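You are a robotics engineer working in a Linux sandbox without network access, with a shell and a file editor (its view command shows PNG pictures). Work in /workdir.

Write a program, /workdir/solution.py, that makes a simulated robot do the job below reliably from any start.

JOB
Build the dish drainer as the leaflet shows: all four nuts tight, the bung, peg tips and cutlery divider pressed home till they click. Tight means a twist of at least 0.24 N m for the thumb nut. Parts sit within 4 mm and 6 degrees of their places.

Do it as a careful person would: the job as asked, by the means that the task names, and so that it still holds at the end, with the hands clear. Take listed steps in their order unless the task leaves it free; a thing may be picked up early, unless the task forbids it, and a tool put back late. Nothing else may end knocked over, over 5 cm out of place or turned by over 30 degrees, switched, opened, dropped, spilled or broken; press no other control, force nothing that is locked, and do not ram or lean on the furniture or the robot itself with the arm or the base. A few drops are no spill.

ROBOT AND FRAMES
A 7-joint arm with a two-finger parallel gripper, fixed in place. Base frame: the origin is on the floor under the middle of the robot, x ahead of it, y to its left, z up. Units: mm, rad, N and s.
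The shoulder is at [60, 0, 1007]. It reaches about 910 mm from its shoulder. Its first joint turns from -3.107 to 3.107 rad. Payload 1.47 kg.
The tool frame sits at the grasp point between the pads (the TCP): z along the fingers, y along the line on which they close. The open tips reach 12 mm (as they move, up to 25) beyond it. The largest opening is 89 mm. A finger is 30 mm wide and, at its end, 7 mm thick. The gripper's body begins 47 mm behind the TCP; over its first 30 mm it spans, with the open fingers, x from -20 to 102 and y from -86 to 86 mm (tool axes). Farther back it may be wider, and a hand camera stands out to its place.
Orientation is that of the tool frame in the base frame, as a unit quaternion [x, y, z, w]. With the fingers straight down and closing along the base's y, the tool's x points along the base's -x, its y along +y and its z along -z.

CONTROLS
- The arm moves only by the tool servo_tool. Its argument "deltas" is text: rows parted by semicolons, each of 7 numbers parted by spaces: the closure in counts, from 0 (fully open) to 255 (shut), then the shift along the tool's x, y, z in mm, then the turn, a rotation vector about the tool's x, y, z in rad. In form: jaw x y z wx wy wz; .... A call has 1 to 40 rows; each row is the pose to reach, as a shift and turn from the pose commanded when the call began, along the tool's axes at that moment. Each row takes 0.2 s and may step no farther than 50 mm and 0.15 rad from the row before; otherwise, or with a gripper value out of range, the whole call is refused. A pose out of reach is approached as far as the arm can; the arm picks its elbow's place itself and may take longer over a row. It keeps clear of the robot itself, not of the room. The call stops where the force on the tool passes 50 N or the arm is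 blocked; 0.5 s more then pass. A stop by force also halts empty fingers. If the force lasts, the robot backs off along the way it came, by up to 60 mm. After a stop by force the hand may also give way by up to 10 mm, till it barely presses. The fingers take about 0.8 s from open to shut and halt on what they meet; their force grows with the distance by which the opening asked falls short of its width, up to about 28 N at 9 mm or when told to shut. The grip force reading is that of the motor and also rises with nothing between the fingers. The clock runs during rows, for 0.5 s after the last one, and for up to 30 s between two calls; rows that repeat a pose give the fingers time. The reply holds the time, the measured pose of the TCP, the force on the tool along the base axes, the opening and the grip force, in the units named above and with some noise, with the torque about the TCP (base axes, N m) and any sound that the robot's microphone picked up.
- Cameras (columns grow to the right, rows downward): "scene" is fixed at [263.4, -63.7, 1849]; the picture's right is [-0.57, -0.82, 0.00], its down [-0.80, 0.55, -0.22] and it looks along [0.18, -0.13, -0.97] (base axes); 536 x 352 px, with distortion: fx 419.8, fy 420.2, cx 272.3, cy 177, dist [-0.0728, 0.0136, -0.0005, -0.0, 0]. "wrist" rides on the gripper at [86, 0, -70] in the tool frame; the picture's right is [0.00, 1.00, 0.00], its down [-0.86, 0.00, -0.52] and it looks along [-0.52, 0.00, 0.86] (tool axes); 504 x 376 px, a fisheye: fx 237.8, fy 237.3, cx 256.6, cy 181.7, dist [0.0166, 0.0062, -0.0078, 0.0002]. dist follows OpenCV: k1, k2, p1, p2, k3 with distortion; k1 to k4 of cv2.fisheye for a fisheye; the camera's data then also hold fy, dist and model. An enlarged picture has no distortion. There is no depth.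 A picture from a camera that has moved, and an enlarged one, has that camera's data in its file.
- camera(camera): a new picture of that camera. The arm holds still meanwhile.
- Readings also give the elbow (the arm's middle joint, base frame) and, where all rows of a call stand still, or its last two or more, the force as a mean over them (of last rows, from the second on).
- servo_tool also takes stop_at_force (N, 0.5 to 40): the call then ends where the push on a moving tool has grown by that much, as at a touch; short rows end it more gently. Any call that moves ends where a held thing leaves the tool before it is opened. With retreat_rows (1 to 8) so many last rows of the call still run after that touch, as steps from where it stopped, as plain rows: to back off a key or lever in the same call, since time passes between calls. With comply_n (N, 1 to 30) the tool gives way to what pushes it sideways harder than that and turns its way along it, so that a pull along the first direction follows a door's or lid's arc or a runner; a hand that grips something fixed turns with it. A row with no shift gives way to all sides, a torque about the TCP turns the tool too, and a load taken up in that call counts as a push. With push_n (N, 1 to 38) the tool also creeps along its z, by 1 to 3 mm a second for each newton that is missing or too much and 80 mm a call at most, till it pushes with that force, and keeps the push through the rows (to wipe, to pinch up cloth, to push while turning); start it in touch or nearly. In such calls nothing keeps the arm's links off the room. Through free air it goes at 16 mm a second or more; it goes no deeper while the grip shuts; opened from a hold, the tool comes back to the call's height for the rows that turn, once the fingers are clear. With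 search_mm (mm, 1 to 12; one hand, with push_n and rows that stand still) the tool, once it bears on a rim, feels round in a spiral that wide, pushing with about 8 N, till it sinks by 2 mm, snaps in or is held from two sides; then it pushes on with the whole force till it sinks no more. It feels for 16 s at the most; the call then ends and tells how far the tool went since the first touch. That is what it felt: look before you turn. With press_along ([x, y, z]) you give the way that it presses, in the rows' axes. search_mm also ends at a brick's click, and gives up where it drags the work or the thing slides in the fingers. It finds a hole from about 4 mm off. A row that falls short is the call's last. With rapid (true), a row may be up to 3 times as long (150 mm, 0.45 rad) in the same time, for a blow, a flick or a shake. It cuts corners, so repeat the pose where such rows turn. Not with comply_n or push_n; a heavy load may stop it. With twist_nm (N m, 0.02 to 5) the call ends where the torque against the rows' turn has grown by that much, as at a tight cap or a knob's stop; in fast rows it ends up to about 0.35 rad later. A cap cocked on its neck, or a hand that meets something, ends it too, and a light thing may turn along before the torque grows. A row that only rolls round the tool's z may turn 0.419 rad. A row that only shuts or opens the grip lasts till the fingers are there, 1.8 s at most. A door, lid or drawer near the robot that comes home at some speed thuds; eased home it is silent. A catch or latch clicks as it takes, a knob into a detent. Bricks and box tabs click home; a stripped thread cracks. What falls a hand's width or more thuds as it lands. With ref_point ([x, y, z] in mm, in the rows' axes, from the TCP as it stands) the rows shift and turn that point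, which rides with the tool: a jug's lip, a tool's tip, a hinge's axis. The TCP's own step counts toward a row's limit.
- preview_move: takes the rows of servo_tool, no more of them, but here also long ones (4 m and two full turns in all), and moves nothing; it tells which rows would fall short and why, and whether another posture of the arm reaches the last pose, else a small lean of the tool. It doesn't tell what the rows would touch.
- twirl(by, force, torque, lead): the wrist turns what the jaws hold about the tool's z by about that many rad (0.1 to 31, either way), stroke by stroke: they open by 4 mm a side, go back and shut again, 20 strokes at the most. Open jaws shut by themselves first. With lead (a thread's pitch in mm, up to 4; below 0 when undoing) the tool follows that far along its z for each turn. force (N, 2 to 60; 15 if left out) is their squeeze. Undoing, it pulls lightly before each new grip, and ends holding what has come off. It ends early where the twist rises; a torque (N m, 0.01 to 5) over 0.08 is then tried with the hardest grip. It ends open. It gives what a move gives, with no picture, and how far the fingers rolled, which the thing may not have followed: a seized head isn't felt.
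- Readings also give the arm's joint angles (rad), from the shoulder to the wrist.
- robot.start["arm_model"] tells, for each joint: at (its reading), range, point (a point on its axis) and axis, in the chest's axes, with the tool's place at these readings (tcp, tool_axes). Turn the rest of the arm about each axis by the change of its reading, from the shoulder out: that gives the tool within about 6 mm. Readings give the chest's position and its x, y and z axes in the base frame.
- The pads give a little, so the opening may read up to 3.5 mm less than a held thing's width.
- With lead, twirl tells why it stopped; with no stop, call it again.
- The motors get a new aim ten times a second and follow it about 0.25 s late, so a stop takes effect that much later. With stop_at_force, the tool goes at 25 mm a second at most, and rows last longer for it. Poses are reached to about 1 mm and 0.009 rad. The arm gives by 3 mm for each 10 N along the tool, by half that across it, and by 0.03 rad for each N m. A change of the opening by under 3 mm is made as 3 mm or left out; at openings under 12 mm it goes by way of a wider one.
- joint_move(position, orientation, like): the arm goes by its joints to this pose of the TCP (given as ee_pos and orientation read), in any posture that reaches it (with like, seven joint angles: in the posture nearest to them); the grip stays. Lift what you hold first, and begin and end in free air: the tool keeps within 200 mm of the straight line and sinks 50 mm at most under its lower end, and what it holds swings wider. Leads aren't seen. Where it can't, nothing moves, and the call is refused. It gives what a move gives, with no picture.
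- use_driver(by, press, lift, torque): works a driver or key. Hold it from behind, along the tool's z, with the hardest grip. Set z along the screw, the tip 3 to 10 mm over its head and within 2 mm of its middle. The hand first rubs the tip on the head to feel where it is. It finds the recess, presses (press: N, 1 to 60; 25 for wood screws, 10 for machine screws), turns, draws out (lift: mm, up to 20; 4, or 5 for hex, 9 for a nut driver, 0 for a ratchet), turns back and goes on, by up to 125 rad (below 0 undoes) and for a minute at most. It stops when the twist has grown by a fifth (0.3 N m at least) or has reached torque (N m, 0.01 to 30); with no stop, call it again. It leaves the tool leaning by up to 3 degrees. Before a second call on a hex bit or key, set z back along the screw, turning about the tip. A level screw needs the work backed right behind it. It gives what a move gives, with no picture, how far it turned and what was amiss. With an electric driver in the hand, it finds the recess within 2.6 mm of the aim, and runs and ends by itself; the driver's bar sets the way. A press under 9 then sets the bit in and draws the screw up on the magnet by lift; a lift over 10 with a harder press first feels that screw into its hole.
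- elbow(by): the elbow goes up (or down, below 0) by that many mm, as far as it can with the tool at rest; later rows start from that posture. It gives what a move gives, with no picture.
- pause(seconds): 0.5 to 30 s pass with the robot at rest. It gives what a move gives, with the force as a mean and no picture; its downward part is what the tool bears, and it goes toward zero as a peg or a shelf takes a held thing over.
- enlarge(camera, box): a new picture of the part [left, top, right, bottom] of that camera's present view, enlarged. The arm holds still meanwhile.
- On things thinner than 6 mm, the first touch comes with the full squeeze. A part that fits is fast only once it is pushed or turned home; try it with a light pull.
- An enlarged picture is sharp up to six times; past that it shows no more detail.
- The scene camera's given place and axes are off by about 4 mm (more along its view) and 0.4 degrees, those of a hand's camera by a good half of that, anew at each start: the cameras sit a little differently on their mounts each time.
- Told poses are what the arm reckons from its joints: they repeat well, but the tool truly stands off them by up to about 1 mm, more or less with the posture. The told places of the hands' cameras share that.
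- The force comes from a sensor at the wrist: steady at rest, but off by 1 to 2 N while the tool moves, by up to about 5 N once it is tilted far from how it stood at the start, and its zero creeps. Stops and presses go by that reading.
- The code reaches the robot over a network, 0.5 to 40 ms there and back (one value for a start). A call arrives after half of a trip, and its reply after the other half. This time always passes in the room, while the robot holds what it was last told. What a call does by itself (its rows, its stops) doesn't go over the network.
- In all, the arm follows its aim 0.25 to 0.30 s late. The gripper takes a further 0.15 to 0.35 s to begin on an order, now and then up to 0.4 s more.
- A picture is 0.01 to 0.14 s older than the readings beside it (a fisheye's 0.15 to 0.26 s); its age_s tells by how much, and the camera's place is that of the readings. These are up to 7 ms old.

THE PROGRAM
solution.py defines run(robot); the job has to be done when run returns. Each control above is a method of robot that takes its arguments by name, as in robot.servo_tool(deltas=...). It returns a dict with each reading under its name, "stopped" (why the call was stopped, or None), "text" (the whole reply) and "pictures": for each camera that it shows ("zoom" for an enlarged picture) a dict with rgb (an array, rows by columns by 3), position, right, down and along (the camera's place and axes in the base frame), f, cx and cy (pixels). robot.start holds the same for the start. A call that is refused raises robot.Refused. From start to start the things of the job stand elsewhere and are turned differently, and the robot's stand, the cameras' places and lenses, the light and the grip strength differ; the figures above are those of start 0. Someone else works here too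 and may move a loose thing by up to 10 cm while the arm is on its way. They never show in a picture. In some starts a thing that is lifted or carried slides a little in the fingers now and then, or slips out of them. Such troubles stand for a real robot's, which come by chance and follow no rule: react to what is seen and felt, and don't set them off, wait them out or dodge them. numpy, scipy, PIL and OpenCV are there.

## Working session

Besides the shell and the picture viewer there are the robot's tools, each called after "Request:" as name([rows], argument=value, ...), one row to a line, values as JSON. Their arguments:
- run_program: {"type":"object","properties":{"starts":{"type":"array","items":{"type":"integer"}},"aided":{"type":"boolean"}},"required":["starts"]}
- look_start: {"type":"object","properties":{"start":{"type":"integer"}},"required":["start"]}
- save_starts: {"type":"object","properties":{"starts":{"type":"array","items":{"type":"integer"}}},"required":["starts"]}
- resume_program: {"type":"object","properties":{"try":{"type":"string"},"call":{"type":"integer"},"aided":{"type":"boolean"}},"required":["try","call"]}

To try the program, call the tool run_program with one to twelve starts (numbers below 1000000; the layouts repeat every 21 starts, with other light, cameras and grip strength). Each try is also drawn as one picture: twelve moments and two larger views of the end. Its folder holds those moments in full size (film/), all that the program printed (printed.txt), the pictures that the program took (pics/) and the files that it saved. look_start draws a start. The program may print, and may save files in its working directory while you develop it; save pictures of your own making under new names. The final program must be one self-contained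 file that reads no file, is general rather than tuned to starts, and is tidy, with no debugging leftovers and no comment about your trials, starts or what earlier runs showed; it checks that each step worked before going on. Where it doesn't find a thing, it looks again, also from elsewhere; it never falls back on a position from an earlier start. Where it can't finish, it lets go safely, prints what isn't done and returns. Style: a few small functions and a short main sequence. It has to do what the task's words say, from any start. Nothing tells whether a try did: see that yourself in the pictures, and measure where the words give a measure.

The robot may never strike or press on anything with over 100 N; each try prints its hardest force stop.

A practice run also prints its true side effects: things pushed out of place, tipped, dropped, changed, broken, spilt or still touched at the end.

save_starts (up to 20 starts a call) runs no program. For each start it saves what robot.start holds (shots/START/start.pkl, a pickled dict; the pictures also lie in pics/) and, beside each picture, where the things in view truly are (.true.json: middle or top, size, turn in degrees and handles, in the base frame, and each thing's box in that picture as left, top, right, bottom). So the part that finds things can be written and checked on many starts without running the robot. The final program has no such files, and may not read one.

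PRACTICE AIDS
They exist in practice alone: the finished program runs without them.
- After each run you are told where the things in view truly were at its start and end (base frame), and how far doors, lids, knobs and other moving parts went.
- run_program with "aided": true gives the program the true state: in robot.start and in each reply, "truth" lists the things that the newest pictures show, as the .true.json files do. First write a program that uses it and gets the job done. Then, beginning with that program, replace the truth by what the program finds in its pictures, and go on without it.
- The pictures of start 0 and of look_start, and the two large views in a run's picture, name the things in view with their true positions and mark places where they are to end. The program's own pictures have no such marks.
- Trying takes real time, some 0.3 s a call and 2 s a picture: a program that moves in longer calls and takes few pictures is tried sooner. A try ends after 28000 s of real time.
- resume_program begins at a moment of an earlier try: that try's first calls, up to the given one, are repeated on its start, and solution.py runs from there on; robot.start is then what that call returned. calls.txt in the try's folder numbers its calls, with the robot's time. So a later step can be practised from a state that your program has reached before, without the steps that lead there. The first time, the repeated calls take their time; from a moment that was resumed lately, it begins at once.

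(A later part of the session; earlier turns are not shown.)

```bash
cd /workdir && cat src/c*.py src/d*.py src/e*.py
```

```text
# ---------------------------------------------------------------- the kit (z from each thing's underside)

@dataclass(eq=False)
class Kind:
    name: str
    shape: Shape
    marks: list  # (tone, points, weight): where its colour is to be seen, and where not
    period: float = 0.0  # the turn after which it looks the same; 0 if it is round
    width: float = 0.0  # where it is gripped
    tips: float = 0.0  # the height of the fingertips on it
    grip: float = 0.0  # the height at which the pads bear on it

    @property
    def tone(self):
        return self.marks[0][0]

    @property
    def top(self):
        return self.shape.cloud[:, 2].max()

    @property
    def middle(self):
        """The middle of its coloured part."""
        return shift(z=self.grip if self is HOOP else self.top / 2)

    @property
    def size(self):
        return np.linalg.norm(apply(inv(self.middle), self.shape.cloud), axis=1).max()

    @property
    def long(self):
        return self.period == np.pi

    def resting(self, pose, level):
        """The pose, raised or lowered until the thing touches a level."""
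        return shift(z=level - apply(pose, self.shape.cloud)[:, 2].min()) @ pose


def rounded(x, y, radius, z):
    """A rectangle with round corners, from its half sides."""
    angle = (np.linspace(0, 1, 7) + np.arange(4)[:, None]).ravel() * np.pi / 2
    corner = np.repeat([(1, 1), (-1, 1), (-1, -1), (1, -1)], 7, axis=0) * (x - radius, y - radius)
    path = np.c_[corner + radius * np.c_[np.cos(angle), np.sin(angle)], 0 * angle + z]
    return np.r_[path, path[:1]]


def patch(tone, z, inner, outer):
    """Marks for a colour that is seen on one loop (half sides and corner radius) and not on a wider one."""
    return [(tone, along(rounded(*loop, z), 4)[0], weight) for loop, weight in ((inner, 1.0), (outer, -1.0))]


def strip(tone, left, right, y, z, weight):
    return tone, along([(left, y, z), (right, y, z)], 4)[0], weight


def tube(bore, mouth, outer, top):
    return Turned((bore, FLOOR), (outer, FLOOR), (outer, top), (mouth, top), (bore, top - mouth + bore))


def hoop_shape():
    bend = np.linspace(0, np.pi / 2, 8)
    corner = np.c_[23 + 22 * np.cos(bend), 0 * bend, 73 + 22 * np.sin(bend)]
    wire = Wire(np.r_[[(45, 0, 14)], corner, [(19, 0, 95)]], 2.9)
    foot = Turned((0, 0), (2.5, 0), (3.5, 1), (3.5, 14), (0, 14))
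    sleeve = Turned((0, -19), (4.6, -19), (6.1, -17), (6.1, 17), (4.6, 19), (0, 19))
    return Shape([wire, (wire, turn(z=np.pi)), (foot, shift(45)), (foot, shift(-45)),
                  (sleeve, shift(z=95) @ turn(y=np.pi / 2))], 1.5)


FLOOR = 13.0
STUDS = [(x, y) for y in (12, -78) for x in (-120, 120)]
SOCKETS = [(x, 75) for x in (-118, -46, 26)]
RING, DRAIN = (106, 75), (18, -33)
HOLES = (-72, -36, 0, 36, 72)
STUD = Turned((0, FLOOR), (4, FLOOR), (4, 39.5), (3, 42), (0, 42))
STUD_END = Turned((0, 0), (4, 0), (4, 8.5), (3, 11), (0, 11))
RING_TUBE, DRAIN_TUBE, SOCKET_TUBE = tube(29.3, 31.4, 33.5, 22), tube(8.7, 10.3, 15, 20), tube(7.3, 8.9, 13, 35)
BAR = Block((-21.4, -1.5, 2), (21.4, 1.5, 16))

BASE = Kind("base", Shape([Rim(rounded(153.2, 113.2, 14.7, 18.2), 1.8), (RING_TUBE, shift(*RING)),
                           (DRAIN_TUBE, shift(*DRAIN))] + [(STUD, shift(*at)) for at in STUDS]
                          + [(SOCKET_TUBE, shift(*at)) for at in SOCKETS], 1.5),
            patch("white", 18, (145, 105, 10), (165, 125, 20)), np.pi)
LEAFLET = Kind("leaflet", Shape([(Block((-210, 0, -1), (210, 300, 1)), turn(x=np.pi / 3))], 6),
               [strip("white", -200, 200, 0.58 * z, z, 0.3) for z in (12, 80, 150)]
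               + [strip("table", -200, 200, -10, 0, 0.5), strip("table", -200, 200, 46, 80, -0.5)]
               + [strip("white", x, x + 20, 0.58 * z, z, -0.15) for x in (-240, 220) for z in (12, 80)], 2 * np.pi)
HOLDER = Kind("holder", Shape([Block((-95, -95, 0), (95, 95, 20))], 3),
              patch("brown", 20, (87, 87, 4), (106, 106, 4)), np.pi / 2)
BUNG = Kind("bung", Shape([Turned((0, 0), (7.25, 0), (8.5, 1.5), (8.5, 6), (13, 6), (13, 9), (6, 9), (7.5, 24), (6, 26),
                                  (0, 26))], 0.8),
            patch("black", 12, (7, 7, 7), (23, 23, 23)), width=15, tips=10, grip=20)
RAIL = Kind("rail", Shape([Block((-135, -12, 0), (135, 12, 18), [(x, 4) for x in HOLES + (-120, 120)])], 3),
            patch("bamboo", 16, (128, 7, 2), (146, 22, 2)), np.pi, width=24, tips=3.5, grip=11)
NUT = Kind("nut", Shape([Turned((5.7, 0), (8.8, 0), (8.8, 4.2), (12.85, 4.2), (12.85, 16.1), (4.2, 16.1),
                                (4.2, 1.5))], 0.8),
           patch("amber", 14, (8.5, 8.5, 8.5), (22, 22, 22)), width=25.7, tips=3.5, grip=11.5)
HOOP = Kind("hoop", hoop_shape(), [strip("teal", -15, 15, 0, 95, 1)], np.pi, width=12.2, tips=72, grip=95)
PEG = Kind("peg", Shape([Turned((0, 0), (6, 0), (7, 1), (7, 105), (5, 105), (5, 113.5), (3.7, 115), (0, 115))], 1),
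           patch("bamboo", 110, (3, 3, 3), (15, 15, 15)), width=14, tips=78, grip=86)
TIP = Kind("tip", Shape([Turned((0, 10), (5, 10), (5, 0), (10.4, 0), (10.4, 10.5), (9.4, 16.8), (5.5, 20.9),
                                (0, 20.9))], 0.8),
           patch("teal", 12, (6, 6, 6), (21, 21, 21)), width=21, tips=2.5, grip=10.5)
CUP = Kind("cup", Shape([Turned((0, 0), (28.3, 0), (28.3, 100), (25.7, 100), (25.7, 3), (0, 3))], 2),
           patch("teal", 98, (25, 25, 25), (38, 38, 38)) + [("teal", circle(22, 4, 4)[0], 0.3)],
           width=56.6, tips=68, grip=76)
DIVIDER = Kind("divider", Shape([Turned((21.4, 0), (24.5, 0), (24.5, 6.7), (29, 6.7), (29, 16.8), (21.4, 16.8)),
                                 BAR, (BAR, turn(z=np.pi / 2))], 1.5),
               patch("white", 15, (25, 25, 25), (39, 39, 39)), np.pi / 2, width=58, tips=7, grip=12)

LOOSE = (RAIL, CUP, DIVIDER, NUT, BUNG, TIP)  # what lies on the table, the largest first
SLOTS = [(HOOP, shift(x, -25, 4) @ turn(z=np.pi / 2)) for x in HOLES] + [(PEG, shift(x, 75, 4)) for x in (-60, 0, 60)]


@dataclass(eq=False)
class Step:
    kind: Kind
    seat: np.ndarray  # in the base's frame
    host: Shape  # what the part goes onto, in the seat's frame
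    entry: float  # the height over the seat at which it can first meet its host
    entered: float  # below this height it has found its way in


def host(solids, z, step=0.8):
    return Shape([(solid, shift(z=z) @ at) for solid, at in Shape(solids, step).solids], step)


RAIL_PAIR = [(Block((-135, -12, 0), (135, 12, 18), [(0, 4)]), shift(x) @ turn(z=np.pi / 2)) for x in (-45, 45)]
PLAN = ([Step(BUNG, shift(*DRAIN, 14), host([DRAIN_TUBE], -14), 6, 4.5)]
        + [Step(RAIL, shift(0, y, FLOOR), None, 29, 4) for y in (12, -78)]
        + [Step(NUT, shift(*at, 31), host([STUD_END], 0), 11, 7) for at in STUDS]
        + [Step(HOOP, shift(x, -33, FLOOR) @ turn(z=np.pi / 2), host(RAIL_PAIR, 0, 2), 18, 4) for x in HOLES]
        + [Step(PEG, shift(*at, FLOOR), host([SOCKET_TUBE], -FLOOR), 22, 4) for at in SOCKETS]
        + [Step(TIP, shift(*at, 118), host(PEG.shape.solids, -105), 10, 8.5) for at in SOCKETS]
        + [Step(CUP, shift(*RING, FLOOR), host([RING_TUBE], -FLOOR, 1.5), 9, 3.5),
           Step(DIVIDER, shift(*RING, 106.3), host(CUP.shape.solids, -93.3, 1.5), 6.7, 4)])
CLICKING = (BUNG, TIP, DIVIDER)


# ---------------------------------------------------------------- spotting things by their colours

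# Log brightness, redness and greenness against the table's own.
PALETTE = {"table": (-0.1, 0.05, 0), "black": (-1.0, 0.5, 0), "amber": (-0.35, 1.75, 0.36), "white": (0.5, 0.58, 0.02),
           "bamboo": (0.14, 1.1, 0.09), "brown": (-0.46, 1.23, 0.05), "teal": (-0.45, -0.4, 0.42)}
CELL = 4.0
# Poses of a thing that only its edges tell apart.
LOOKALIKES = {BASE: [SAME, turn(z=np.pi)], RAIL: [shift(x) for x in (-36, 0, 36)],
              HOOP: [turn(x=0.05 * k) for k in range(-3, 4)], DIVIDER: [turn(z=0.2 * k) for k in range(-3, 5)]}


def tones_of(view):
    """For each pixel, the number of its colour in the palette; one more for shade, -1 where the view is covered."""
    logs = np.log(cv2.GaussianBlur(view.rgb.astype(np.float32), (0, 0), 0.8) + 4)
    blue = np.where(logs.mean(2) > 3, logs[..., 2] - logs[..., 0], -1)
    relative = logs - np.median(logs[blue > np.percentile(blue, 92)], axis=0)
    colours = relative @ np.array([(1 / 3, 1 / 3, 1 / 3), (1, 0, -1), (-0.5, 1, -0.5)]).T
    tones = np.argmin([np.linalg.norm((colours - tone) * (0.6, 1, 2), axis=2) for tone in PALETTE.values()], axis=0)
    tones = tones.astype(np.int16)
    light = (40 * logs.mean(2)).astype(np.uint8)
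    shaded = (tones == list(PALETTE).index("black")) & (light > cv2.medianBlur(light, 51) - 16.0)
    tones[shaded] = len(PALETTE)
    for solid, at in view.covers:
        cv2.fillConvexPoly(tones, cv2.convexHull(view.project(apply(at, solid.cloud())).astype(np.int32)), -1)
    rows, cols = np.indices(tones.shape)
    tones[np.hypot(cols - view.centre[0], rows - view.centre[1]) > view.size[0] / 2 - 6] = -1
    return tones


class Survey:
    """The colours that some views show over a square of the table, height by height."""

    def __init__(self, views, middle, radius):
        self.views, self.tones, self.layers = views, [tones_of(view) for view in views], {}
        line = np.arange(-radius, radius + 1, CELL)
        self.cells = np.stack(np.broadcast_arrays(line[None], line[:, None], 0.0), -1) + middle
        self.bare = cv2.erode(np.uint8(self.layer("table", 0) > 0.6), np.ones((4, 4), np.uint8))
        self.table = self.bare.copy()
        if self.bare.any():
            cv2.fillConvexPoly(self.table, cv2.convexHull(cv2.findNonZero(self.bare)), 1)

    def edge(self):
        """The corners of the table, from the large patches of its colour."""
        labels, stats = cv2.connectedComponentsWithStats(self.bare)[1:3]
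        areas = stats[1:, cv2.CC_STAT_AREA]
        large = np.isin(labels, 1 + np.flatnonzero(areas > areas.max() / 10))
        return cv2.convexHull(self.cells[large][:, :2].astype(np.float32))

    def layer(self, tone, z):
        """The share of the views that show this colour at this height; steep views count most."""
        if (tone, z) not in self.layers:
            points = self.cells + z * UP
            seen = np.array([cv2.remap(tones, view.project(points).astype(np.float32), None, cv2.INTER_NEAREST,
                                       borderValue=-1) for view, tones in zip(self.views, self.tones)])
            weights = np.array([unit(view.eye - points)[..., 2] ** 6 for view in self.views]) * (seen >= 0)
            share = (weights * (seen == list(PALETTE).index(tone))).sum(0) / (weights.sum(0) + 1e-3)
            self.layers[tone, z] = share.astype(np.float32)
        return self.layers[tone, z]

    def scores(self, marks, yaw):
        total = 0
        for tone, points, weight in marks:
            cells = np.round(apply(turn(z=yaw), points)[:, 1::-1] / CELL).astype(int)
            half = np.abs(cells).max()
            kernel = np.zeros((2 * half + 1, 2 * half + 1), np.float32)
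            np.add.at(kernel, tuple((cells + half).T), weight / len(cells))
            total += cv2.filter2D(self.layer(tone, points[0, 2]), -1, kernel, borderType=cv2.BORDER_CONSTANT)
        return total

    def peaks(self, kind, count, yaws):
        """The poses that suit a kind's marks best, with their scores."""
        maps = np.array([cv2.GaussianBlur(self.scores(kind.marks, yaw), (0, 0), 0.7) for yaw in yaws])
        best, found = maps.max(0) * self.table, []
        while len(found) < count and best.max() > 0.3:
            row, col = np.unravel_index(best.argmax(), best.shape)
            pose = shift(*self.cells[row, col]) @ turn(z=yaws[maps[:, row, col].argmax()])
            found.append((best[row, col], pose))
            extent = np.abs(kind.shape.cloud[:, :2]).max(0)
            best[(np.abs(apply(inv(pose), self.cells)[..., :2]) < extent * 1.5).all(-1)] = 0
        return found

    def patches(self, kind):
        """The middles of all patches of a kind's colour."""
        share = np.max([self.layer(kind.tone, z) for z in np.arange(8, kind.top + 20, 12)], axis=0) * self.table
        solid = cv2.erode(np.uint8(share > 0.7), np.ones((2, 2), np.uint8))
        middles = cv2.connectedComponentsWithStats(solid)[3][1:]
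        return [shift(*self.cells[0, 0]) @ shift(*CELL * middle) for middle in middles]

    def find(self, kind, count=1, yaws=None):
        """Poses at which both the colours and the edges suit a kind, the best first."""
        if yaws is None:
            yaws = np.arange(0, kind.period, 0.075) if kind.shape.cloud[:, 0].max() > 50 else [0.0]
        found = []
        for colour, pose in self.peaks(kind, count + 2, yaws):
            views = sorted(self.views, key=lambda view: -view.shows(apply(pose, kind.shape.cloud[::5])).mean()
                           * view.scale(pose[:3, 3]))[:2]
            spread = (10, 10, 0, 0, 0, 0.1 * bool(kind.period))
            score, pose = max((fit(views, kind.shape, pose @ other, spread, 10)
                               for other in LOOKALIKES.get(kind, [SAME])), key=first)
            if score > 0.25 and score + colour > 0.85 and all(apart(pose, other) > 10 for _, other in found):
                found.append((score + colour, pose))
        return [pose for _, pose in sorted(found, key=first, reverse=True)[:count]]


# ---------------------------------------------------------------- the arm

SHOULDER = np.array([60.0, 0.0, 1007.0])
WIDEST = 88.8
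PALM = [Block((-38, -65, -130), (38, 65, -62)), Block((0, -42, -62), (38, 42, -49))]
CAMERA = Block((20, -18, -250), (108, 18, -60))


class Trouble(Exception):
    """A step did not work."""


def tips_beyond(width):
    """How far the fingertips lie beyond the TCP at an opening."""
    return np.interp(width, [0, 14, 26, 61, 89], [24.5, 25, 25, 21, 12])


def hand_blocks(width):
    """The fingers, knuckles and palm in the tool frame."""
    tip, inner = tips_beyond(width), width / 2
    parts = [(15, 7, tip - 50, tip), (10, 14, tip - 50, tip - 8), (20, 42, -85, tip - 46)]
    return [Block((-x, side * inner, low), (x, side * (inner + thick), high))
            for side in (1, -1) for x, thick, low, high in parts] + PALM


def downward(yaw, pitch=0.0, roll=0.0):
    """Fingers down, the camera's side toward yaw; a pitch leans the fingers toward that side."""
    return turn(z=yaw) @ turn(x=np.pi) @ turn(y=pitch) @ turn(x=roll)


def bearing(point):
    return np.arctan2(point[1] - SHOULDER[1], point[0] - SHOULDER[0])


def to_polar(tool):
    """A tool pose as bearing, radius, height, the wrist's turn, and its lean."""
    azimuth, yaw = bearing(tool[:3, 3]), heading(tool)
    return np.r_[azimuth, apart(tool, shift(*SHOULDER)), tool[2, 3], wrap(azimuth - yaw),
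                 to_twist(inv(downward(yaw)) @ tool)[3:]]


def from_polar(polar):
    azimuth, radius, z, wrist = polar[:4]
    place = shift(SHOULDER[0] + radius * np.cos(azimuth), SHOULDER[1] + radius * np.sin(azimuth), z)
    return place @ downward(azimuth - wrist) @ turn(*polar[4:])


def wrist_of(tool):
    """The arm's last two bends for a pose: behind the hand, and at the end of the forearm."""
    flange, axis = apply(tool, (0, 0, -247)), tool[:3, 2]
    inward = SHOULDER - flange
    return flange, flange + 76 * unit(inward - axis * (inward @ axis))


def forearm(tool):
    """Points on the middle line of the wrist and the forearm, which are about 55 mm thick round it."""
    flange, wrist = wrist_of(tool)
    return np.r_[[apply(tool, (0, 0, -170)), flange],
                 wrist + np.outer((0, 70, 140, 210), unit(SHOULDER + 200 * UP - wrist))]


def stretch(tool):
    """The distance from shoulder to wrist that a pose needs; the arm has 140 to 650 mm."""
    return np.linalg.norm(wrist_of(tool)[1] - SHOULDER)


def recline(tool):
    """How far the upper arm leans back for a pose; beyond 0.75 rad the arm meets the robot's body."""
    wrist, needed = wrist_of(tool)[1] - SHOULDER, stretch(tool)
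    corner = np.arccos(np.clip((298 ** 2 + needed ** 2 - 351 ** 2) / (2 * 298 * needed), -1, 1))
    return np.arcsin(wrist[2] / needed) + corner - 1.394


def within_reach(tool, limit=625):
    """The pose, moved toward or away from the robot as far as it takes to be reached."""
    polar = to_polar(tool)
    while recline(from_polar(polar)) > 0.68 or stretch(from_polar(polar)) < 153:
        polar[1] += 5
    while stretch(from_polar(polar)) > limit and polar[1] > 300:
        polar[1] -= 5
    return from_polar(polar)


def polar_change(start, goal, wrist):
    """Where a move begins, and its change, which keeps the wrist off its stop."""
    begin = to_polar(start)
    begin[3] = wrist + wrap(begin[3] - wrist)
    return begin, to_polar(goal) - begin


def arc(start, goal, wrist, pace=42.0):
    """Poses from start to goal that swing round the robot."""
    begin, change = polar_change(start, goal, wrist)
    length = np.linalg.norm([change[0] * (begin[1] + max(change[1], 0)), change[1], change[2]])
    angle = np.linalg.norm(np.r_[change[0] - change[3], change[4:]])
    count = int(np.ceil(max(length / pace, angle / 0.125, 0.01)))
    return [within_reach(from_polar(begin + change * share), 640) for share in np.arange(1, count + 1) / count]


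def route(start, corners, goal, wrist, pace):
    """Poses from start to goal that pass over some corners."""
    begin, change = polar_change(start, goal, wrist)
    path = np.array([start[:3, 3], *corners, goal[:3, 3]])[:, :2]
    run = np.r_[0, np.cumsum(np.linalg.norm(np.diff(path, axis=0), axis=1) + 0.01)]
    poses = []
    for share in np.linspace(0, 1, 2 + int((run[-1] + 100 * np.linalg.norm(change[3:])) / pace)):
        place = shift(*(np.interp(share * run[-1], run, column) for column in path.T))
        poses.append(from_polar(np.r_[bearing(place[:3, 3]), apart(place, shift(*SHOULDER)),
                                      (begin + change * share)[2:]]))
    return poses


def straight(start, goal, pace):
    """Poses that lead straight from start to goal, by pace mm at most."""
    twist = to_twist(inv(start) @ goal)
    count = int(np.ceil(max(np.linalg.norm(twist[:3]) / pace, np.linalg.norm(twist[3:]) / 0.12, 0.01)))
    return [start @ from_twist(twist * (i + 1) / count) for i in range(count)]


def descent(height, goal):
    """Poses from a height straight down to a goal, as nearly over it as the arm reaches."""
    drop = height - goal[2, 3]
    return [within_reach(shift(z=z) @ goal, 640) for z in np.linspace(drop, 0, 2 + int(abs(drop) / 28))[1:-1]] + [goal]


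class Arm:
    """The robot, with its latest readings and the place of its hand camera."""

    def __init__(self, robot):
        self.robot, self.now, self.jaw, self.still = robot, robot.start, 0, True
        self.lens = robot.start["pictures"]["wrist"]
        self.told_mount = self.mount = inv(self.tool) @ told_pose(self.lens)
        self.sounds = []
        self.aim = self.tool  # the pose last commanded, which the tool only reaches to about 1 mm

    @property
    def tool(self):
        return frame(Rotation.from_quat(self.now["orientation"]).as_matrix(), self.now["ee_pos"])

    @property
    def width(self):
        return self.now["grip_width"]

    @property
    def fingertips(self):
        return self.tool @ shift(z=tips_beyond(self.width))

    @property
    def joints(self):
        return self.now["joint angles"]

    def call(self, name, **arguments):
        try:
            self.now = getattr(self.robot, name)(**arguments)
        except self.robot.Refused as reason:
            raise Trouble(f"{name} was refused: {reason}") from reason
        self.still = name == "pause"
        self.sounds += re.findall(r"heard: (\w+)", self.now["text"])
        astray = name != "servo_tool" and differ(self.aim, self.tool, 2, 0.015)
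        if self.halted or astray or "push_n" in arguments:
            self.aim = self.tool
        elif self.still:
            self.aim = self.aim @ from_twist(0.3 * to_twist(inv(self.aim) @ self.tool))
        return self.now

    @property
    def halted(self):
        return bool(self.now["stopped"]) or "out of reach" in self.now["text"]

    def rest(self):
        if not self.still:
            self.call("pause", seconds=0.5)

    def aim_jaw(self, width):
        self.jaw = int(np.clip(round((WIDEST - width) / 0.349), 0, 255)) if width else 255

    def rows(self, twists, **options):
        """Runs rows from the pose last commanded; False if the arm stopped or fell short."""
        deltas = ";".join(f"{self.jaw} " + " ".join(f"{value:.4f}" for value in twist) for twist in twists)
        self.aim = self.aim @ from_twist(twists[-1])
        self.call("servo_tool", deltas=deltas, **options)
        return not self.halted

    def follow(self, poses, **options):
        return all(self.rows([to_twist(inv(self.aim) @ pose) for pose in poses[i:i + 40]], **options)
                   for i in range(0, len(poses), 40))

    def move(self, goal, pace=40.0, **options):
        return self.follow(straight(self.aim, goal, pace), **options)

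    def settle(self, goal):
        """Goes to a pose and takes out what is left, in the steps of 1 mm and half a degree that the arm makes."""
        self.move(goal)
        off = np.round(goal[:2, 3] - self.tool[:2, 3])
        spin = np.radians(0.5 * np.round(np.degrees(wrap(heading(goal) - heading(self.tool))) / 0.5))
        if (off.any() or spin) and not self.halted:
            self.move(frame((turn(z=spin) @ goal)[:3, :3], goal[:3, 3] + np.r_[off, 0]))

    def lift(self, height, pace=40.0, **options):
        return self.move(shift(z=height) @ self.aim, pace, **options)

    def roll(self, angle, pace=0.41, lead=0.0, **options):
        """Turns the hand about its own axis, following a thread of this lead."""
        count = max(1, int(np.ceil(abs(angle) / pace)))
        twist = np.array([0, 0, lead * angle / (2 * np.pi), 0, 0, angle])
        return self.rows([twist * (i + 1) / count for i in range(count)], **options)

    def grip(self, width):
        self.aim_jaw(width)
        self.rows([np.zeros(6)])

    def view(self, picture):
        tool = self.tool
        error = tool @ self.mount @ inv(tool @ self.told_mount)
        pose = frame(error[:3, :3] @ told_pose(picture)[:3, :3], (tool @ self.mount)[:3, 3])
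        return View(picture, pose, [(block, tool) for block in hand_blocks(self.width)])

    def look(self):
        self.rest()
        return self.view(self.robot.camera(camera="wrist")["pictures"]["wrist"])

    def zoom(self, points, margin=8.0):
        """An enlarged picture of some points and of margin mm round them."""
        self.rest()
        whole = View(self.lens, self.tool @ self.mount)
        pixels = np.clip(whole.project(points), 0, whole.size)
        low, high = pixels.min(0), pixels.max(0)
        side = int(np.clip((high - low).max() + 2 * margin * whole.scale(points.mean(0)), 84, 300))
        corner = np.clip((low + high - side) / 2, 0, whole.size - side).astype(int)
        box = [int(value) for value in np.r_[corner, corner + side]]
        return self.view(self.robot.enlarge(camera="wrist", box=box)["pictures"]["zoom"])
```

```bash
cd /workdir && cat src/f*.py
```

```text
# ---------------------------------------------------------------- what stands on the table

SAFE = 125.0  # over this height nothing stands but the leaflet and the built pegs
LOW = 26.0  # at this height a part is carried over the bare table
COLUMN = np.vstack([circle(100, SHOULDER[2] + z, 15, SHOULDER[:2])[0] for z in range(-260, 100, 20)])


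def depth_in(polygon, point):
    """How far a point lies within a polygon, seen from above; below 0 outside."""
    return cv2.pointPolygonTest(polygon, (float(point[0]), float(point[1])), True)


@dataclass(eq=False)
class Thing:
    kind: Kind
    pose: np.ndarray
    fallen: bool = False  # it does not stand as it was laid out
    doubt: float = 0.0  # grows with each attempt to take it

    @property
    def cloud(self):
        return apply(self.pose, self.kind.shape.cloud)

    @property
    def solids(self):
        return self.kind.shape.placed(self.pose)

    def overlies(self, pose):
        """Whether a pose lies within its footprint."""
        return depth_in(cv2.convexHull(self.cloud[:, :2].astype(np.float32)), pose[:3, 3]) > -4


class Room:
    """The points that the arm must keep off, over a table at some level."""

    def __init__(self, points, level):
        self.tree, self.points, self.level = cKDTree(points), np.vstack([points, COLUMN]), level

    def gaps(self, tool, blocks):
        """How far (up to 30 mm) each block in the tool's frame, and lastly the forearm, is from the points."""
        middle = apply(tool, (0, 0, -60))
        near = apply(inv(tool), self.points[np.linalg.norm(self.points[:, :2] - middle[:2], axis=1) < 190])
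        links = forearm(tool)
        behind = min(self.tree.query(links)[0].min(), links[:, 2].min() - self.level) - 55
        return np.array([block.distance(near).min(initial=30) for block in blocks] + [min(behind, 30)])

    def headroom(self, tool, blocks):
        """How far the lowest of some blocks in the tool's frame is over the table."""
        return tool[2, 3] - self.level + min(np.minimum(block.low * tool[2, :3], block.high * tool[2, :3]).sum()
                                             for block in blocks)

    def rise(self, pose, blocks, margin):
        """How far a pose must go up for some blocks in its frame to pass over everything; below 0 if it may sink."""
        points = self.tree.data
        near = apply(inv(pose), points[np.linalg.norm(points[:, :2] - pose[:2, 3], axis=1) < 240])
        corners = np.array([(block.low - margin, block.high + margin) for block in blocks])
        rises = (near - corners[:, :, None]) / (pose[2, :3] + 1e-9)
        enter, leave = rises.min(1).max(2), rises.max(1).min(2)
        return leave[enter < leave].max(initial=LOW - self.headroom(pose, blocks))

    def forearm_rise(self, tool):
        """How far a pose must go up for the forearm to pass over everything."""
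        offsets = self.tree.data[self.tree.data[:, 2] > self.level + 50, None] - forearm(tool)
        return offsets[np.linalg.norm(offsets[..., :2], axis=2) < 65, 2].max(initial=-np.inf) + 65

    def effort(self, tool, width):
        """How awkward a pose of the hand is; infinite if it cannot be taken."""
        if tool[2, 2] > 0.05 or abs(tool[2, 0]) > 0.9 or not 152 < stretch(tool) < 646 or recline(tool) > 0.68:
            return np.inf
        polar, needed, blocks = to_polar(tool), stretch(tool), hand_blocks(width) + [CAMERA]
        if abs(polar[3]) > 2.6 or self.headroom(tool, blocks) < 1:
            return np.inf
        gaps = self.gaps(tool, blocks)
        if gaps.min() < 0.5:
            return np.inf
        crowding = (np.r_[1, 2, 6, 1, 2, 6, 10, 3, 10, 20] / (gaps + 1)).sum()
        strain = max(needed - 605, 175 - needed, 0) / 20
        slant = np.linalg.norm(polar[4:])
        return crowding + strain + 4 * slant + 2 * slant ** 4 + 0.15 * abs(polar[3])


class Bench:
    """The arm, and all that it knows to be on the table."""

    def __init__(self, robot):
        self.arm = Arm(robot)
        self.level = SHOULDER[2] - 270
        self.edge = self.base = self.holder = self.leaflet = None
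        self.loose, self.built = [], []  # built things have their poses in the base's frame
        self.held = None  # with its pose in the tool's frame
        self.places = []  # the parts that have been taken, as they stood
        self.lost = None  # where a missing part was last
        self.sweeps = itertools.cycle([(480, 380, 4), (640, 310, 6), (300, 310, 6)])  # radius, height, pictures
        self.bumps = []  # points at which the fingers met something unseen
        self.doubted = []  # parts that a close look did not confirm

    def things(self, *but):
        fitted = [Thing(part.kind, self.base.pose @ part.pose) for part in self.built if part not in but]
        return [thing for thing in [self.base, self.holder, self.leaflet] + self.loose + fitted
                if thing and thing not in but]

    def room(self, *but):
        return Room(np.vstack([thing.cloud for thing in self.things(*but)] + self.bumps + [np.zeros(3)]), self.level)

    def carried(self):
        return [Thing(self.held.kind, self.arm.tool @ self.held.pose)] if self.held else []

    def covers(self, *but):
        """The solids that can stand between the camera and some things."""
        return [solid for thing in self.things(*but) + self.carried() for solid in thing.solids]

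    def lacking(self, kind):
        """How many parts of a kind are not accounted for."""
        known = sum(thing.kind is kind for thing in self.things() + self.carried())
        return sum(step.kind is kind for step in PLAN) - known

    def on_table(self, pose):
        return depth_in(self.edge, pose[:3, 3]) > -8

    def check_hold(self):
        """If the held part is gone, it is to be looked for first under the hand."""
        if self.held and self.arm.width < self.held.kind.width - 6:
            kind, self.lost, self.held = self.held.kind, self.arm.tool @ self.held.pose, None
            self.loose += [Thing(kind, place.pose, doubt=-10) for place in self.places[-1:]
                           if apart(self.lost, place.pose) < 30]
            raise Trouble(f"the {kind.name} slipped out of the fingers")

    def arrive(self, goal, done):
        """Checks the hold and the hand's place after a long move, and keeps the elbow up."""
        arm = self.arm
        if not done:
            arm.rest()
        self.check_hold()
        if not done and differ(goal, arm.tool, 4, 0.03):
            raise Trouble("the arm did not get to its goal")
        if 0.6 < abs(arm.joints[2]) < 1.5:
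            arm.call("elbow", by=200)

    def travel(self, goal, width=None):
        """Takes the hand to a pose; if it is empty, high over what is in its way, and opened to a width."""
        if self.held:
            return self.carry(goal)
        arm, room = self.arm, self.room()
        start, blocks = arm.aim, hand_blocks(max(width or 0, arm.width)) + [CAMERA]
        for height in np.arange(self.level + SAFE + 25, self.level + 460, 20):
            a, b = (within_reach(shift(z=max(height - pose[2, 3], 0)) @ pose, 635) for pose in (start, goal))
            across = arc(a, b, arm.joints[6])
            if all(room.headroom(pose, blocks) > SAFE - 2 and room.gaps(pose, blocks).min() > 24
                   for pose in [a] + across):
                break
        done = a[2, 3] < start[2, 3] + 1 or arm.move(a)
        if done and width is not None:
            arm.aim_jaw(width)
        self.arrive(goal, done and arm.follow(across + descent(b[2, 3], goal)))

    def low_way(self, room, corners, goal, pace):
        """Poses that take the held part past some corners and over a goal, no higher than it must go."""
        arm, held = self.arm, self.held
        hand, cloud = hand_blocks(arm.width) + [CAMERA], held.kind.shape.cloud
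        box, margin = [Block(cloud.min(0), cloud.max(0))], {HOOP: 28, RAIL: 16}.get(held.kind, 12)
        unseen = CUP.top * self.lacking(CUP)

        def cleared(tool):
            rises = room.rise(tool, hand, 12), room.rise(tool @ held.pose, box, margin), room.forearm_rise(tool)
            return shift(z=max(rises) + unseen) @ tool

        poses = [cleared(within_reach(cleared(pose), 640))
                 for pose in route(arm.aim, corners, goal, arm.joints[6], pace)]
        heights = maximum_filter1d([pose[2, 3] for pose in poses], 3)
        heights = np.minimum(np.maximum.accumulate(heights), np.maximum.accumulate(heights[::-1])[::-1])
        heights[-1] = max(heights[-1], goal[2, 3])
        return [arm.aim] + [within_reach(shift(z=z - pose[2, 3]) @ pose, 643) for z, pose in zip(heights, poses)]

    def carry(self, goal):
        """Takes the held part over a goal by a way that is low and keeps off the table's edge."""
        room, base = self.room(), self.base.pose
        front, depth = 160 * np.sign(apply(inv(base), SHOULDER)[1]), (inv(base) @ goal)[1, 3]
        rounds = [apply(base, [(-x, front, 0), (x, front, 0), (x, depth, 0)]) for x in (-215, 215)]
        detours = [corners[i:j] for corners in rounds for i, j in itertools.combinations(range(4), 2)]

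        def risk(corners):
            places = np.array([(tool @ self.held.pose)[:3, 3] for tool in self.low_way(room, corners, goal, 45)])
            hazards = [1 + ((place[2] - self.level) / 30) ** 2 + 15 * np.exp(-depth_in(self.edge, place) / 60)
                       for place in (places[1:] + places[:-1]) / 2]
            return np.linalg.norm(np.diff(places, axis=0), axis=1) @ hazards

        way = self.low_way(room, min([[]] + detours * int(apart(self.arm.aim, goal) > 60), key=risk), goal, 20)
        self.arrive(way[-1], self.arm.follow([pose for a, b in zip(way, way[1:]) for pose in straight(a, b, 22)]))

    def unwind(self):
        """Brings the upper arm back in line with the hand, high over the table, if it has drifted round."""
        arm = self.arm
        if abs(arm.joints[2]) < 0.8:
            return
        azimuth, wrist = np.clip(to_polar(arm.aim)[[0, 3]], -2, 2)
        goal = from_polar([azimuth, 460, self.level + 310, wrist, 0, 0, 0])
        try:
            self.travel(goal)
        except Trouble:
            if arm.tool[2, 3] < self.level + 250:
                raise
        arm.call("joint_move", position=goal[:3, 3].tolist(), like=[azimuth, -0.07, 0, 1.88, 0, 1.33, wrist],
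                 orientation=Rotation.from_matrix(goal[:3, :3]).as_quat().tolist())


# ---------------------------------------------------------------- finding things

def overhead(bench, azimuth, radius, height):
    """A picture down on the table, with the TCP this high over it."""
    pitch = np.clip((radius - 260) / 400, 0, 0.5)
    pose = from_polar([azimuth, max(radius, 260), bench.level + height, 0, 0, pitch, 0])
    bench.unwind()
    bench.travel(within_reach(pose), WIDEST)
    return bench.arm.look()


def beside(bench, pose, side, height):
    azimuth, radius = to_polar(pose)[:2]
    return overhead(bench, azimuth + side / radius, radius - 0.37 * height, height)


def around(bench, pose):
    """Two pictures of a place, from either side of it."""
    return [beside(bench, pose, side, 300) for side in (-70, 70)]


def sweep(bench):
    """Pictures of the whole table, from other places each time."""
    radius, height, count = next(bench.sweeps)
    azimuths = 0.15 + np.linspace(-0.175, 0.175, count) * (count + 2)
    order = 1 if bearing(bench.arm.tool[:3, 3]) < 0.15 else -1
    return [overhead(bench, azimuth, radius, height) for azimuth in azimuths[::order]]


def table_middle(bench):
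    return np.r_[SHOULDER[:2] + (350, 0), bench.level]


def take_stock(bench, views, middle, radius):
    """Brings the parts on the table up to date with some views; gives those that were not in their places."""
    standing = [part for part in bench.loose if part.kind in LOOSE and not part.fallen]
    views = [view.behind(bench.covers(*standing)) for view in views]
    field, gone = Survey(views, np.r_[middle[:2], bench.level], radius), []
    for kind in LOOSE:
        known = [part for part in standing if part.kind is kind]
        shown = [part for part in known if np.abs(part.cloud - middle)[:, :2].max() < radius - 30
                 and any(view.behind(bench.covers(part)).shows(part.cloud, 15).mean() > 0.85 for view in views)]
        found = field.find(kind, len(known) + bench.lacking(kind) + 1) if shown or bench.lacking(kind) else []
        for part in known:
            same = [i for i, pose in enumerate(found) if apart(pose, part.pose) < 16]
            if same:
                part.pose = found.pop(same[0])
            elif part in shown:
                bench.loose.remove(part)
                gone.append(part)
        larger = [part for part in bench.loose if part.kind in LOOSE[:LOOSE.index(kind)]]
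        found = [pose for pose in found if bench.on_table(pose) and not any(part.overlies(pose) for part in larger)
                 and all(apart(pose, part.pose) > 16 for part in bench.doubted if part.kind is kind)]
        bench.loose += [Thing(kind, pose) for pose in found[:bench.lacking(kind)]]
    return gone


def survey(bench):
    """Finds the base, the leaflet, the holder and the loose parts."""
    views = []
    for _ in range(3):
        views += sweep(bench)
        whole = Survey(views, table_middle(bench), 800)
        bases, holders = whole.find(BASE), whole.find(HOLDER)
        if bases and holders:
            break
    else:
        raise Trouble("the base or the holder is not to be seen")
    bench.base = Thing(BASE, bases[0])
    facing = bearing(bases[0][:3, 3]) - np.pi / 2 + np.arange(-1, 1, 0.05)
    leaflets = Survey(views, bases[0][:3, 3], 480).find(LEAFLET, yaws=facing)
    bench.leaflet = Thing(LEAFLET, leaflets[0]) if leaflets else None
    turned = [holders[0] @ turn(z=k * np.pi / 2) for k in range(4)]
    bench.holder = Thing(HOLDER, max(turned, key=lambda pose: sum(
        match(views, kind.shape, pose @ slot) for kind, slot in SLOTS)))
    bench.loose = [Thing(kind, bench.holder.pose @ slot) for kind, slot in SLOTS]
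    for again in range(3):
        if any(bench.lacking(kind) for kind in LOOSE):
            views += sweep(bench) if again else []
            bench.edge = Survey(views, table_middle(bench), 800).edge()
            take_stock(bench, views, table_middle(bench), 800)


def crossed(views, kind, guess):
    """A guess slid over the first of two views and then along its sight, to suit the second; with its score."""
    score, pose = slide(views[0], kind.shape, guess, 22 + kind.size / 2.5, np.eye(3)[:2])
    more, pose = slide(views[1], kind.shape, pose, 25, unit(pose[None, :3, 3] - views[0].eye))
    return score + more, pose


def any_poses(views, kind, point, level):
    """Likely poses of a part near a point, however it lies; first those that account for most edges."""
    small = [view.reduced(min(30 / (kind.size * view.scale(point)), 1)) for view in views]
    starts, found = [], []
    for tilt in np.arange(8 if kind.long else 13) * np.pi / 12:
        guesses = [kind.resting(shift(*point) @ turn(z=yaw) @ turn(x=tilt) @ inv(kind.middle), level)
                   for yaw in np.arange(0, 2 * np.pi, 0.16 / max(np.sin(tilt), kind.long, 0.01))]
        slid = [crossed(small, kind, guess) for guess in guesses]
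        best = max(slid, key=first)[1]
        starts += [best, max(slid, key=lambda entry: entry[0] - entry[1][:3, 0] @ best[:3, 0])[1]]
    for pose in starts:
        for pictures in (small, views):
            pose = refine(pictures, kind.shape, pose, pose, (8, 8, 8, 0.2, 0.2, 0.2), pose @ kind.middle)
            pose = max(pose, kind.resting(pose, level), key=lambda pose: pose[2, 3])
        score = np.mean([fit([view], kind.shape, pose, (2, 2, 0, 0, 0, 0), 2.5, shift(*point))[0] for view in views])
        if score > (0.72 if kind is RAIL else 0.58):
            found.append(((score - 0.4) * len(seen_outline(views[0], kind.shape, pose)[0]), pose))
    return [pose for _, pose in sorted(found, key=first, reverse=True)]


def coloured(view, part):
    """Whether a view shows a part's colour where the part is thought to be."""
    pixels = view.project(part.cloud[view.shows(part.cloud)]).round().astype(int)
    hits = tones_of(view)[pixels[:, 1], pixels[:, 0]] == list(PALETTE).index(part.kind.tone)
    return hits.sum() >= {HOOP: 0, BUNG: 0.65}.get(part.kind, 0.27) * len(hits)


def examine(bench, kind, spot):
    """The part that is near a spot, from close looks on two sides; None if there is none."""
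    level = bench.level + (FLOOR if bench.base.overlies(spot) else HOLDER.top if bench.holder.overlies(spot) else 0)
    point, views = np.r_[spot[:2, 3], level + 10], []
    for side in (-85, 85):
        whole = beside(bench, spot, side, 170)
        views.append(bench.arm.zoom(point[None], kind.size + 30).behind(bench.covers()))
    known = [part.pose @ kind.middle for part in bench.things() if part.kind is kind]
    poses = [pose for pose in any_poses(views, kind, point, level)
             if all(apart(pose @ kind.middle, other) > 14 for other in known)]
    if not poses or not coloured(whole, Thing(kind, poses[0])):
        return None
    pose = poses[0]
    if lean(pose) > 0.2 or (kind in LOOSE and pose[2, 3] > bench.level + 5):
        return Thing(kind, pose, fallen=True)
    return Thing(kind, kind.resting(upright(pose, 0), bench.level) if kind in LOOSE else pose)


def search(bench, kind):
    """Looks for a missing part, standing or fallen: round where it was last, or else all over the table."""
    near, bench.lost = bench.lost, None
    views = sweep(bench) if near is None else around(bench, near)
    take_stock(bench, views, table_middle(bench), 800)
    if not bench.lacking(kind):
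        return
    alike = [thing for thing in bench.things() if thing.kind.tone == kind.tone or thing is bench.leaflet]
    covers = [(solid, at) for thing in alike for solid, at in thing.solids if not isinstance(solid, Wire)]
    spots = Survey([view.behind(covers) for view in views], table_middle(bench), 800).patches(kind)
    spots = [spot for spot in spots if bench.on_table(spot) and not any(thing.overlies(spot) for thing in alike)
             and abs(bearing(spot[:3, 3])) < 1.9 and apart(spot, shift(*SHOULDER)) < 950]
    for spot in sorted(spots, key=lambda spot: apart(spot, bench.base.pose if near is None else near))[:5]:
        part = examine(bench, kind, spot)
        if part:
            return bench.loose.append(part)


def relocate(bench, fixture, pose):
    """Sets the base or the holder at a pose, level on the table, with what stands in it."""
    pose = shift(*pose[:2, 3], bench.level) @ turn(z=heading(pose))
    for part in bench.loose:
        if fixture is bench.holder and fixture.overlies(part.pose):
            part.pose = pose @ inv(fixture.pose) @ part.pose
    fixture.pose = pose


def sight_fixture(bench, fixture, view):
    """Corrects the pose of the base or the holder from a view; False if it is not there."""
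    score, pose = fit([view.behind(bench.covers(fixture))], fixture.kind.shape, fixture.pose,
                      (8, 8, 2, 0.004, 0.004, 0.03), 10)
    if score > 0.45:
        relocate(bench, fixture, pose)
    return score > 0.45


def refind(bench, fixture):
    """Finds the base or the holder after it has been moved."""
    views = [view.behind(solid for thing in bench.carried() for solid in thing.solids)
             for view in around(bench, fixture.pose)]
    for pose in Survey(views, fixture.pose[:3, 3], 320).find(fixture.kind):
        spin = wrap(heading(pose) - heading(fixture.pose), fixture.kind.period)
        relocate(bench, fixture, shift(*pose[:3, 3]) @ turn(z=heading(fixture.pose) + spin))
        return
    raise Trouble(f"the {fixture.kind.name} is not to be seen")


def calibrate(bench):
    """Finds how the camera sits on the hand, from views of the base on all sides and a touch on its floor."""
    arm, base = bench.arm, bench.base
    marks = BASE.shape.cloud[::25]
    sights = []
    bench.unwind()
    for wrist in (2.4, 0.8, -0.8, -2.4):
        polar = to_polar(base.pose @ shift(z=SAFE + 25) @ downward(0))
        bench.travel(from_polar(np.r_[polar[:3], wrist, 0, 0, 0]) @ shift(-35), 0)
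        view = arm.look()
        score, pose = fit([view], BASE.shape, base.pose, (20, 20, 10, 0.02, 0.02, 0.1), 14)
        if score < 0.45:
            raise Trouble("the base is not where it was seen")
        seen = marks[view.shows(apply(pose, marks))]
        sights.append((view, seen, view.project(apply(pose, seen))))

    def misfit(x):
        pose = shift(*x[:3]) @ base.pose @ turn(z=x[3])
        gaps = [view.project(apply(view.pose @ inv(from_twist(x[4:])) @ inv(view.pose) @ pose, seen)) - pixels
                for view, seen, pixels in sights]
        return np.r_[np.concatenate(gaps).ravel(), x[4:] / (3, 3, 3, 0.005, 0.005, 0.005)]

    x = least_squares(misfit, np.zeros(10)).x
    if np.std(misfit(x)) > 1:
        raise Trouble("the views of the base do not agree")
    base.pose = shift(*x[:3]) @ base.pose @ turn(z=x[3])
    spot = frame(arm.tool[:3, :3], apply(base.pose, (-50, -10, FLOOR + tips_beyond(0))))
    arm.move(shift(z=22) @ spot)
    if arm.move(shift(z=-22) @ spot, 1.5, stop_at_force=4):
        raise Trouble("the fingers did not meet the floor of the base")
    arm.rest()
    error = arm.tool[2, 3] - spot[2, 3]
    if abs(error) > 17:
        raise Trouble("the floor of the base is not where it was seen")
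    arm.mount = shift(z=-error) @ arm.mount @ from_twist(x[4:])
    bench.level = base.pose[2, 3] + error
    rise = shift(z=bench.level - bench.holder.pose[2, 3])
    for thing in bench.things(base):
        thing.pose = rise @ thing.pose
    base.pose[2, 3] = bench.level
```

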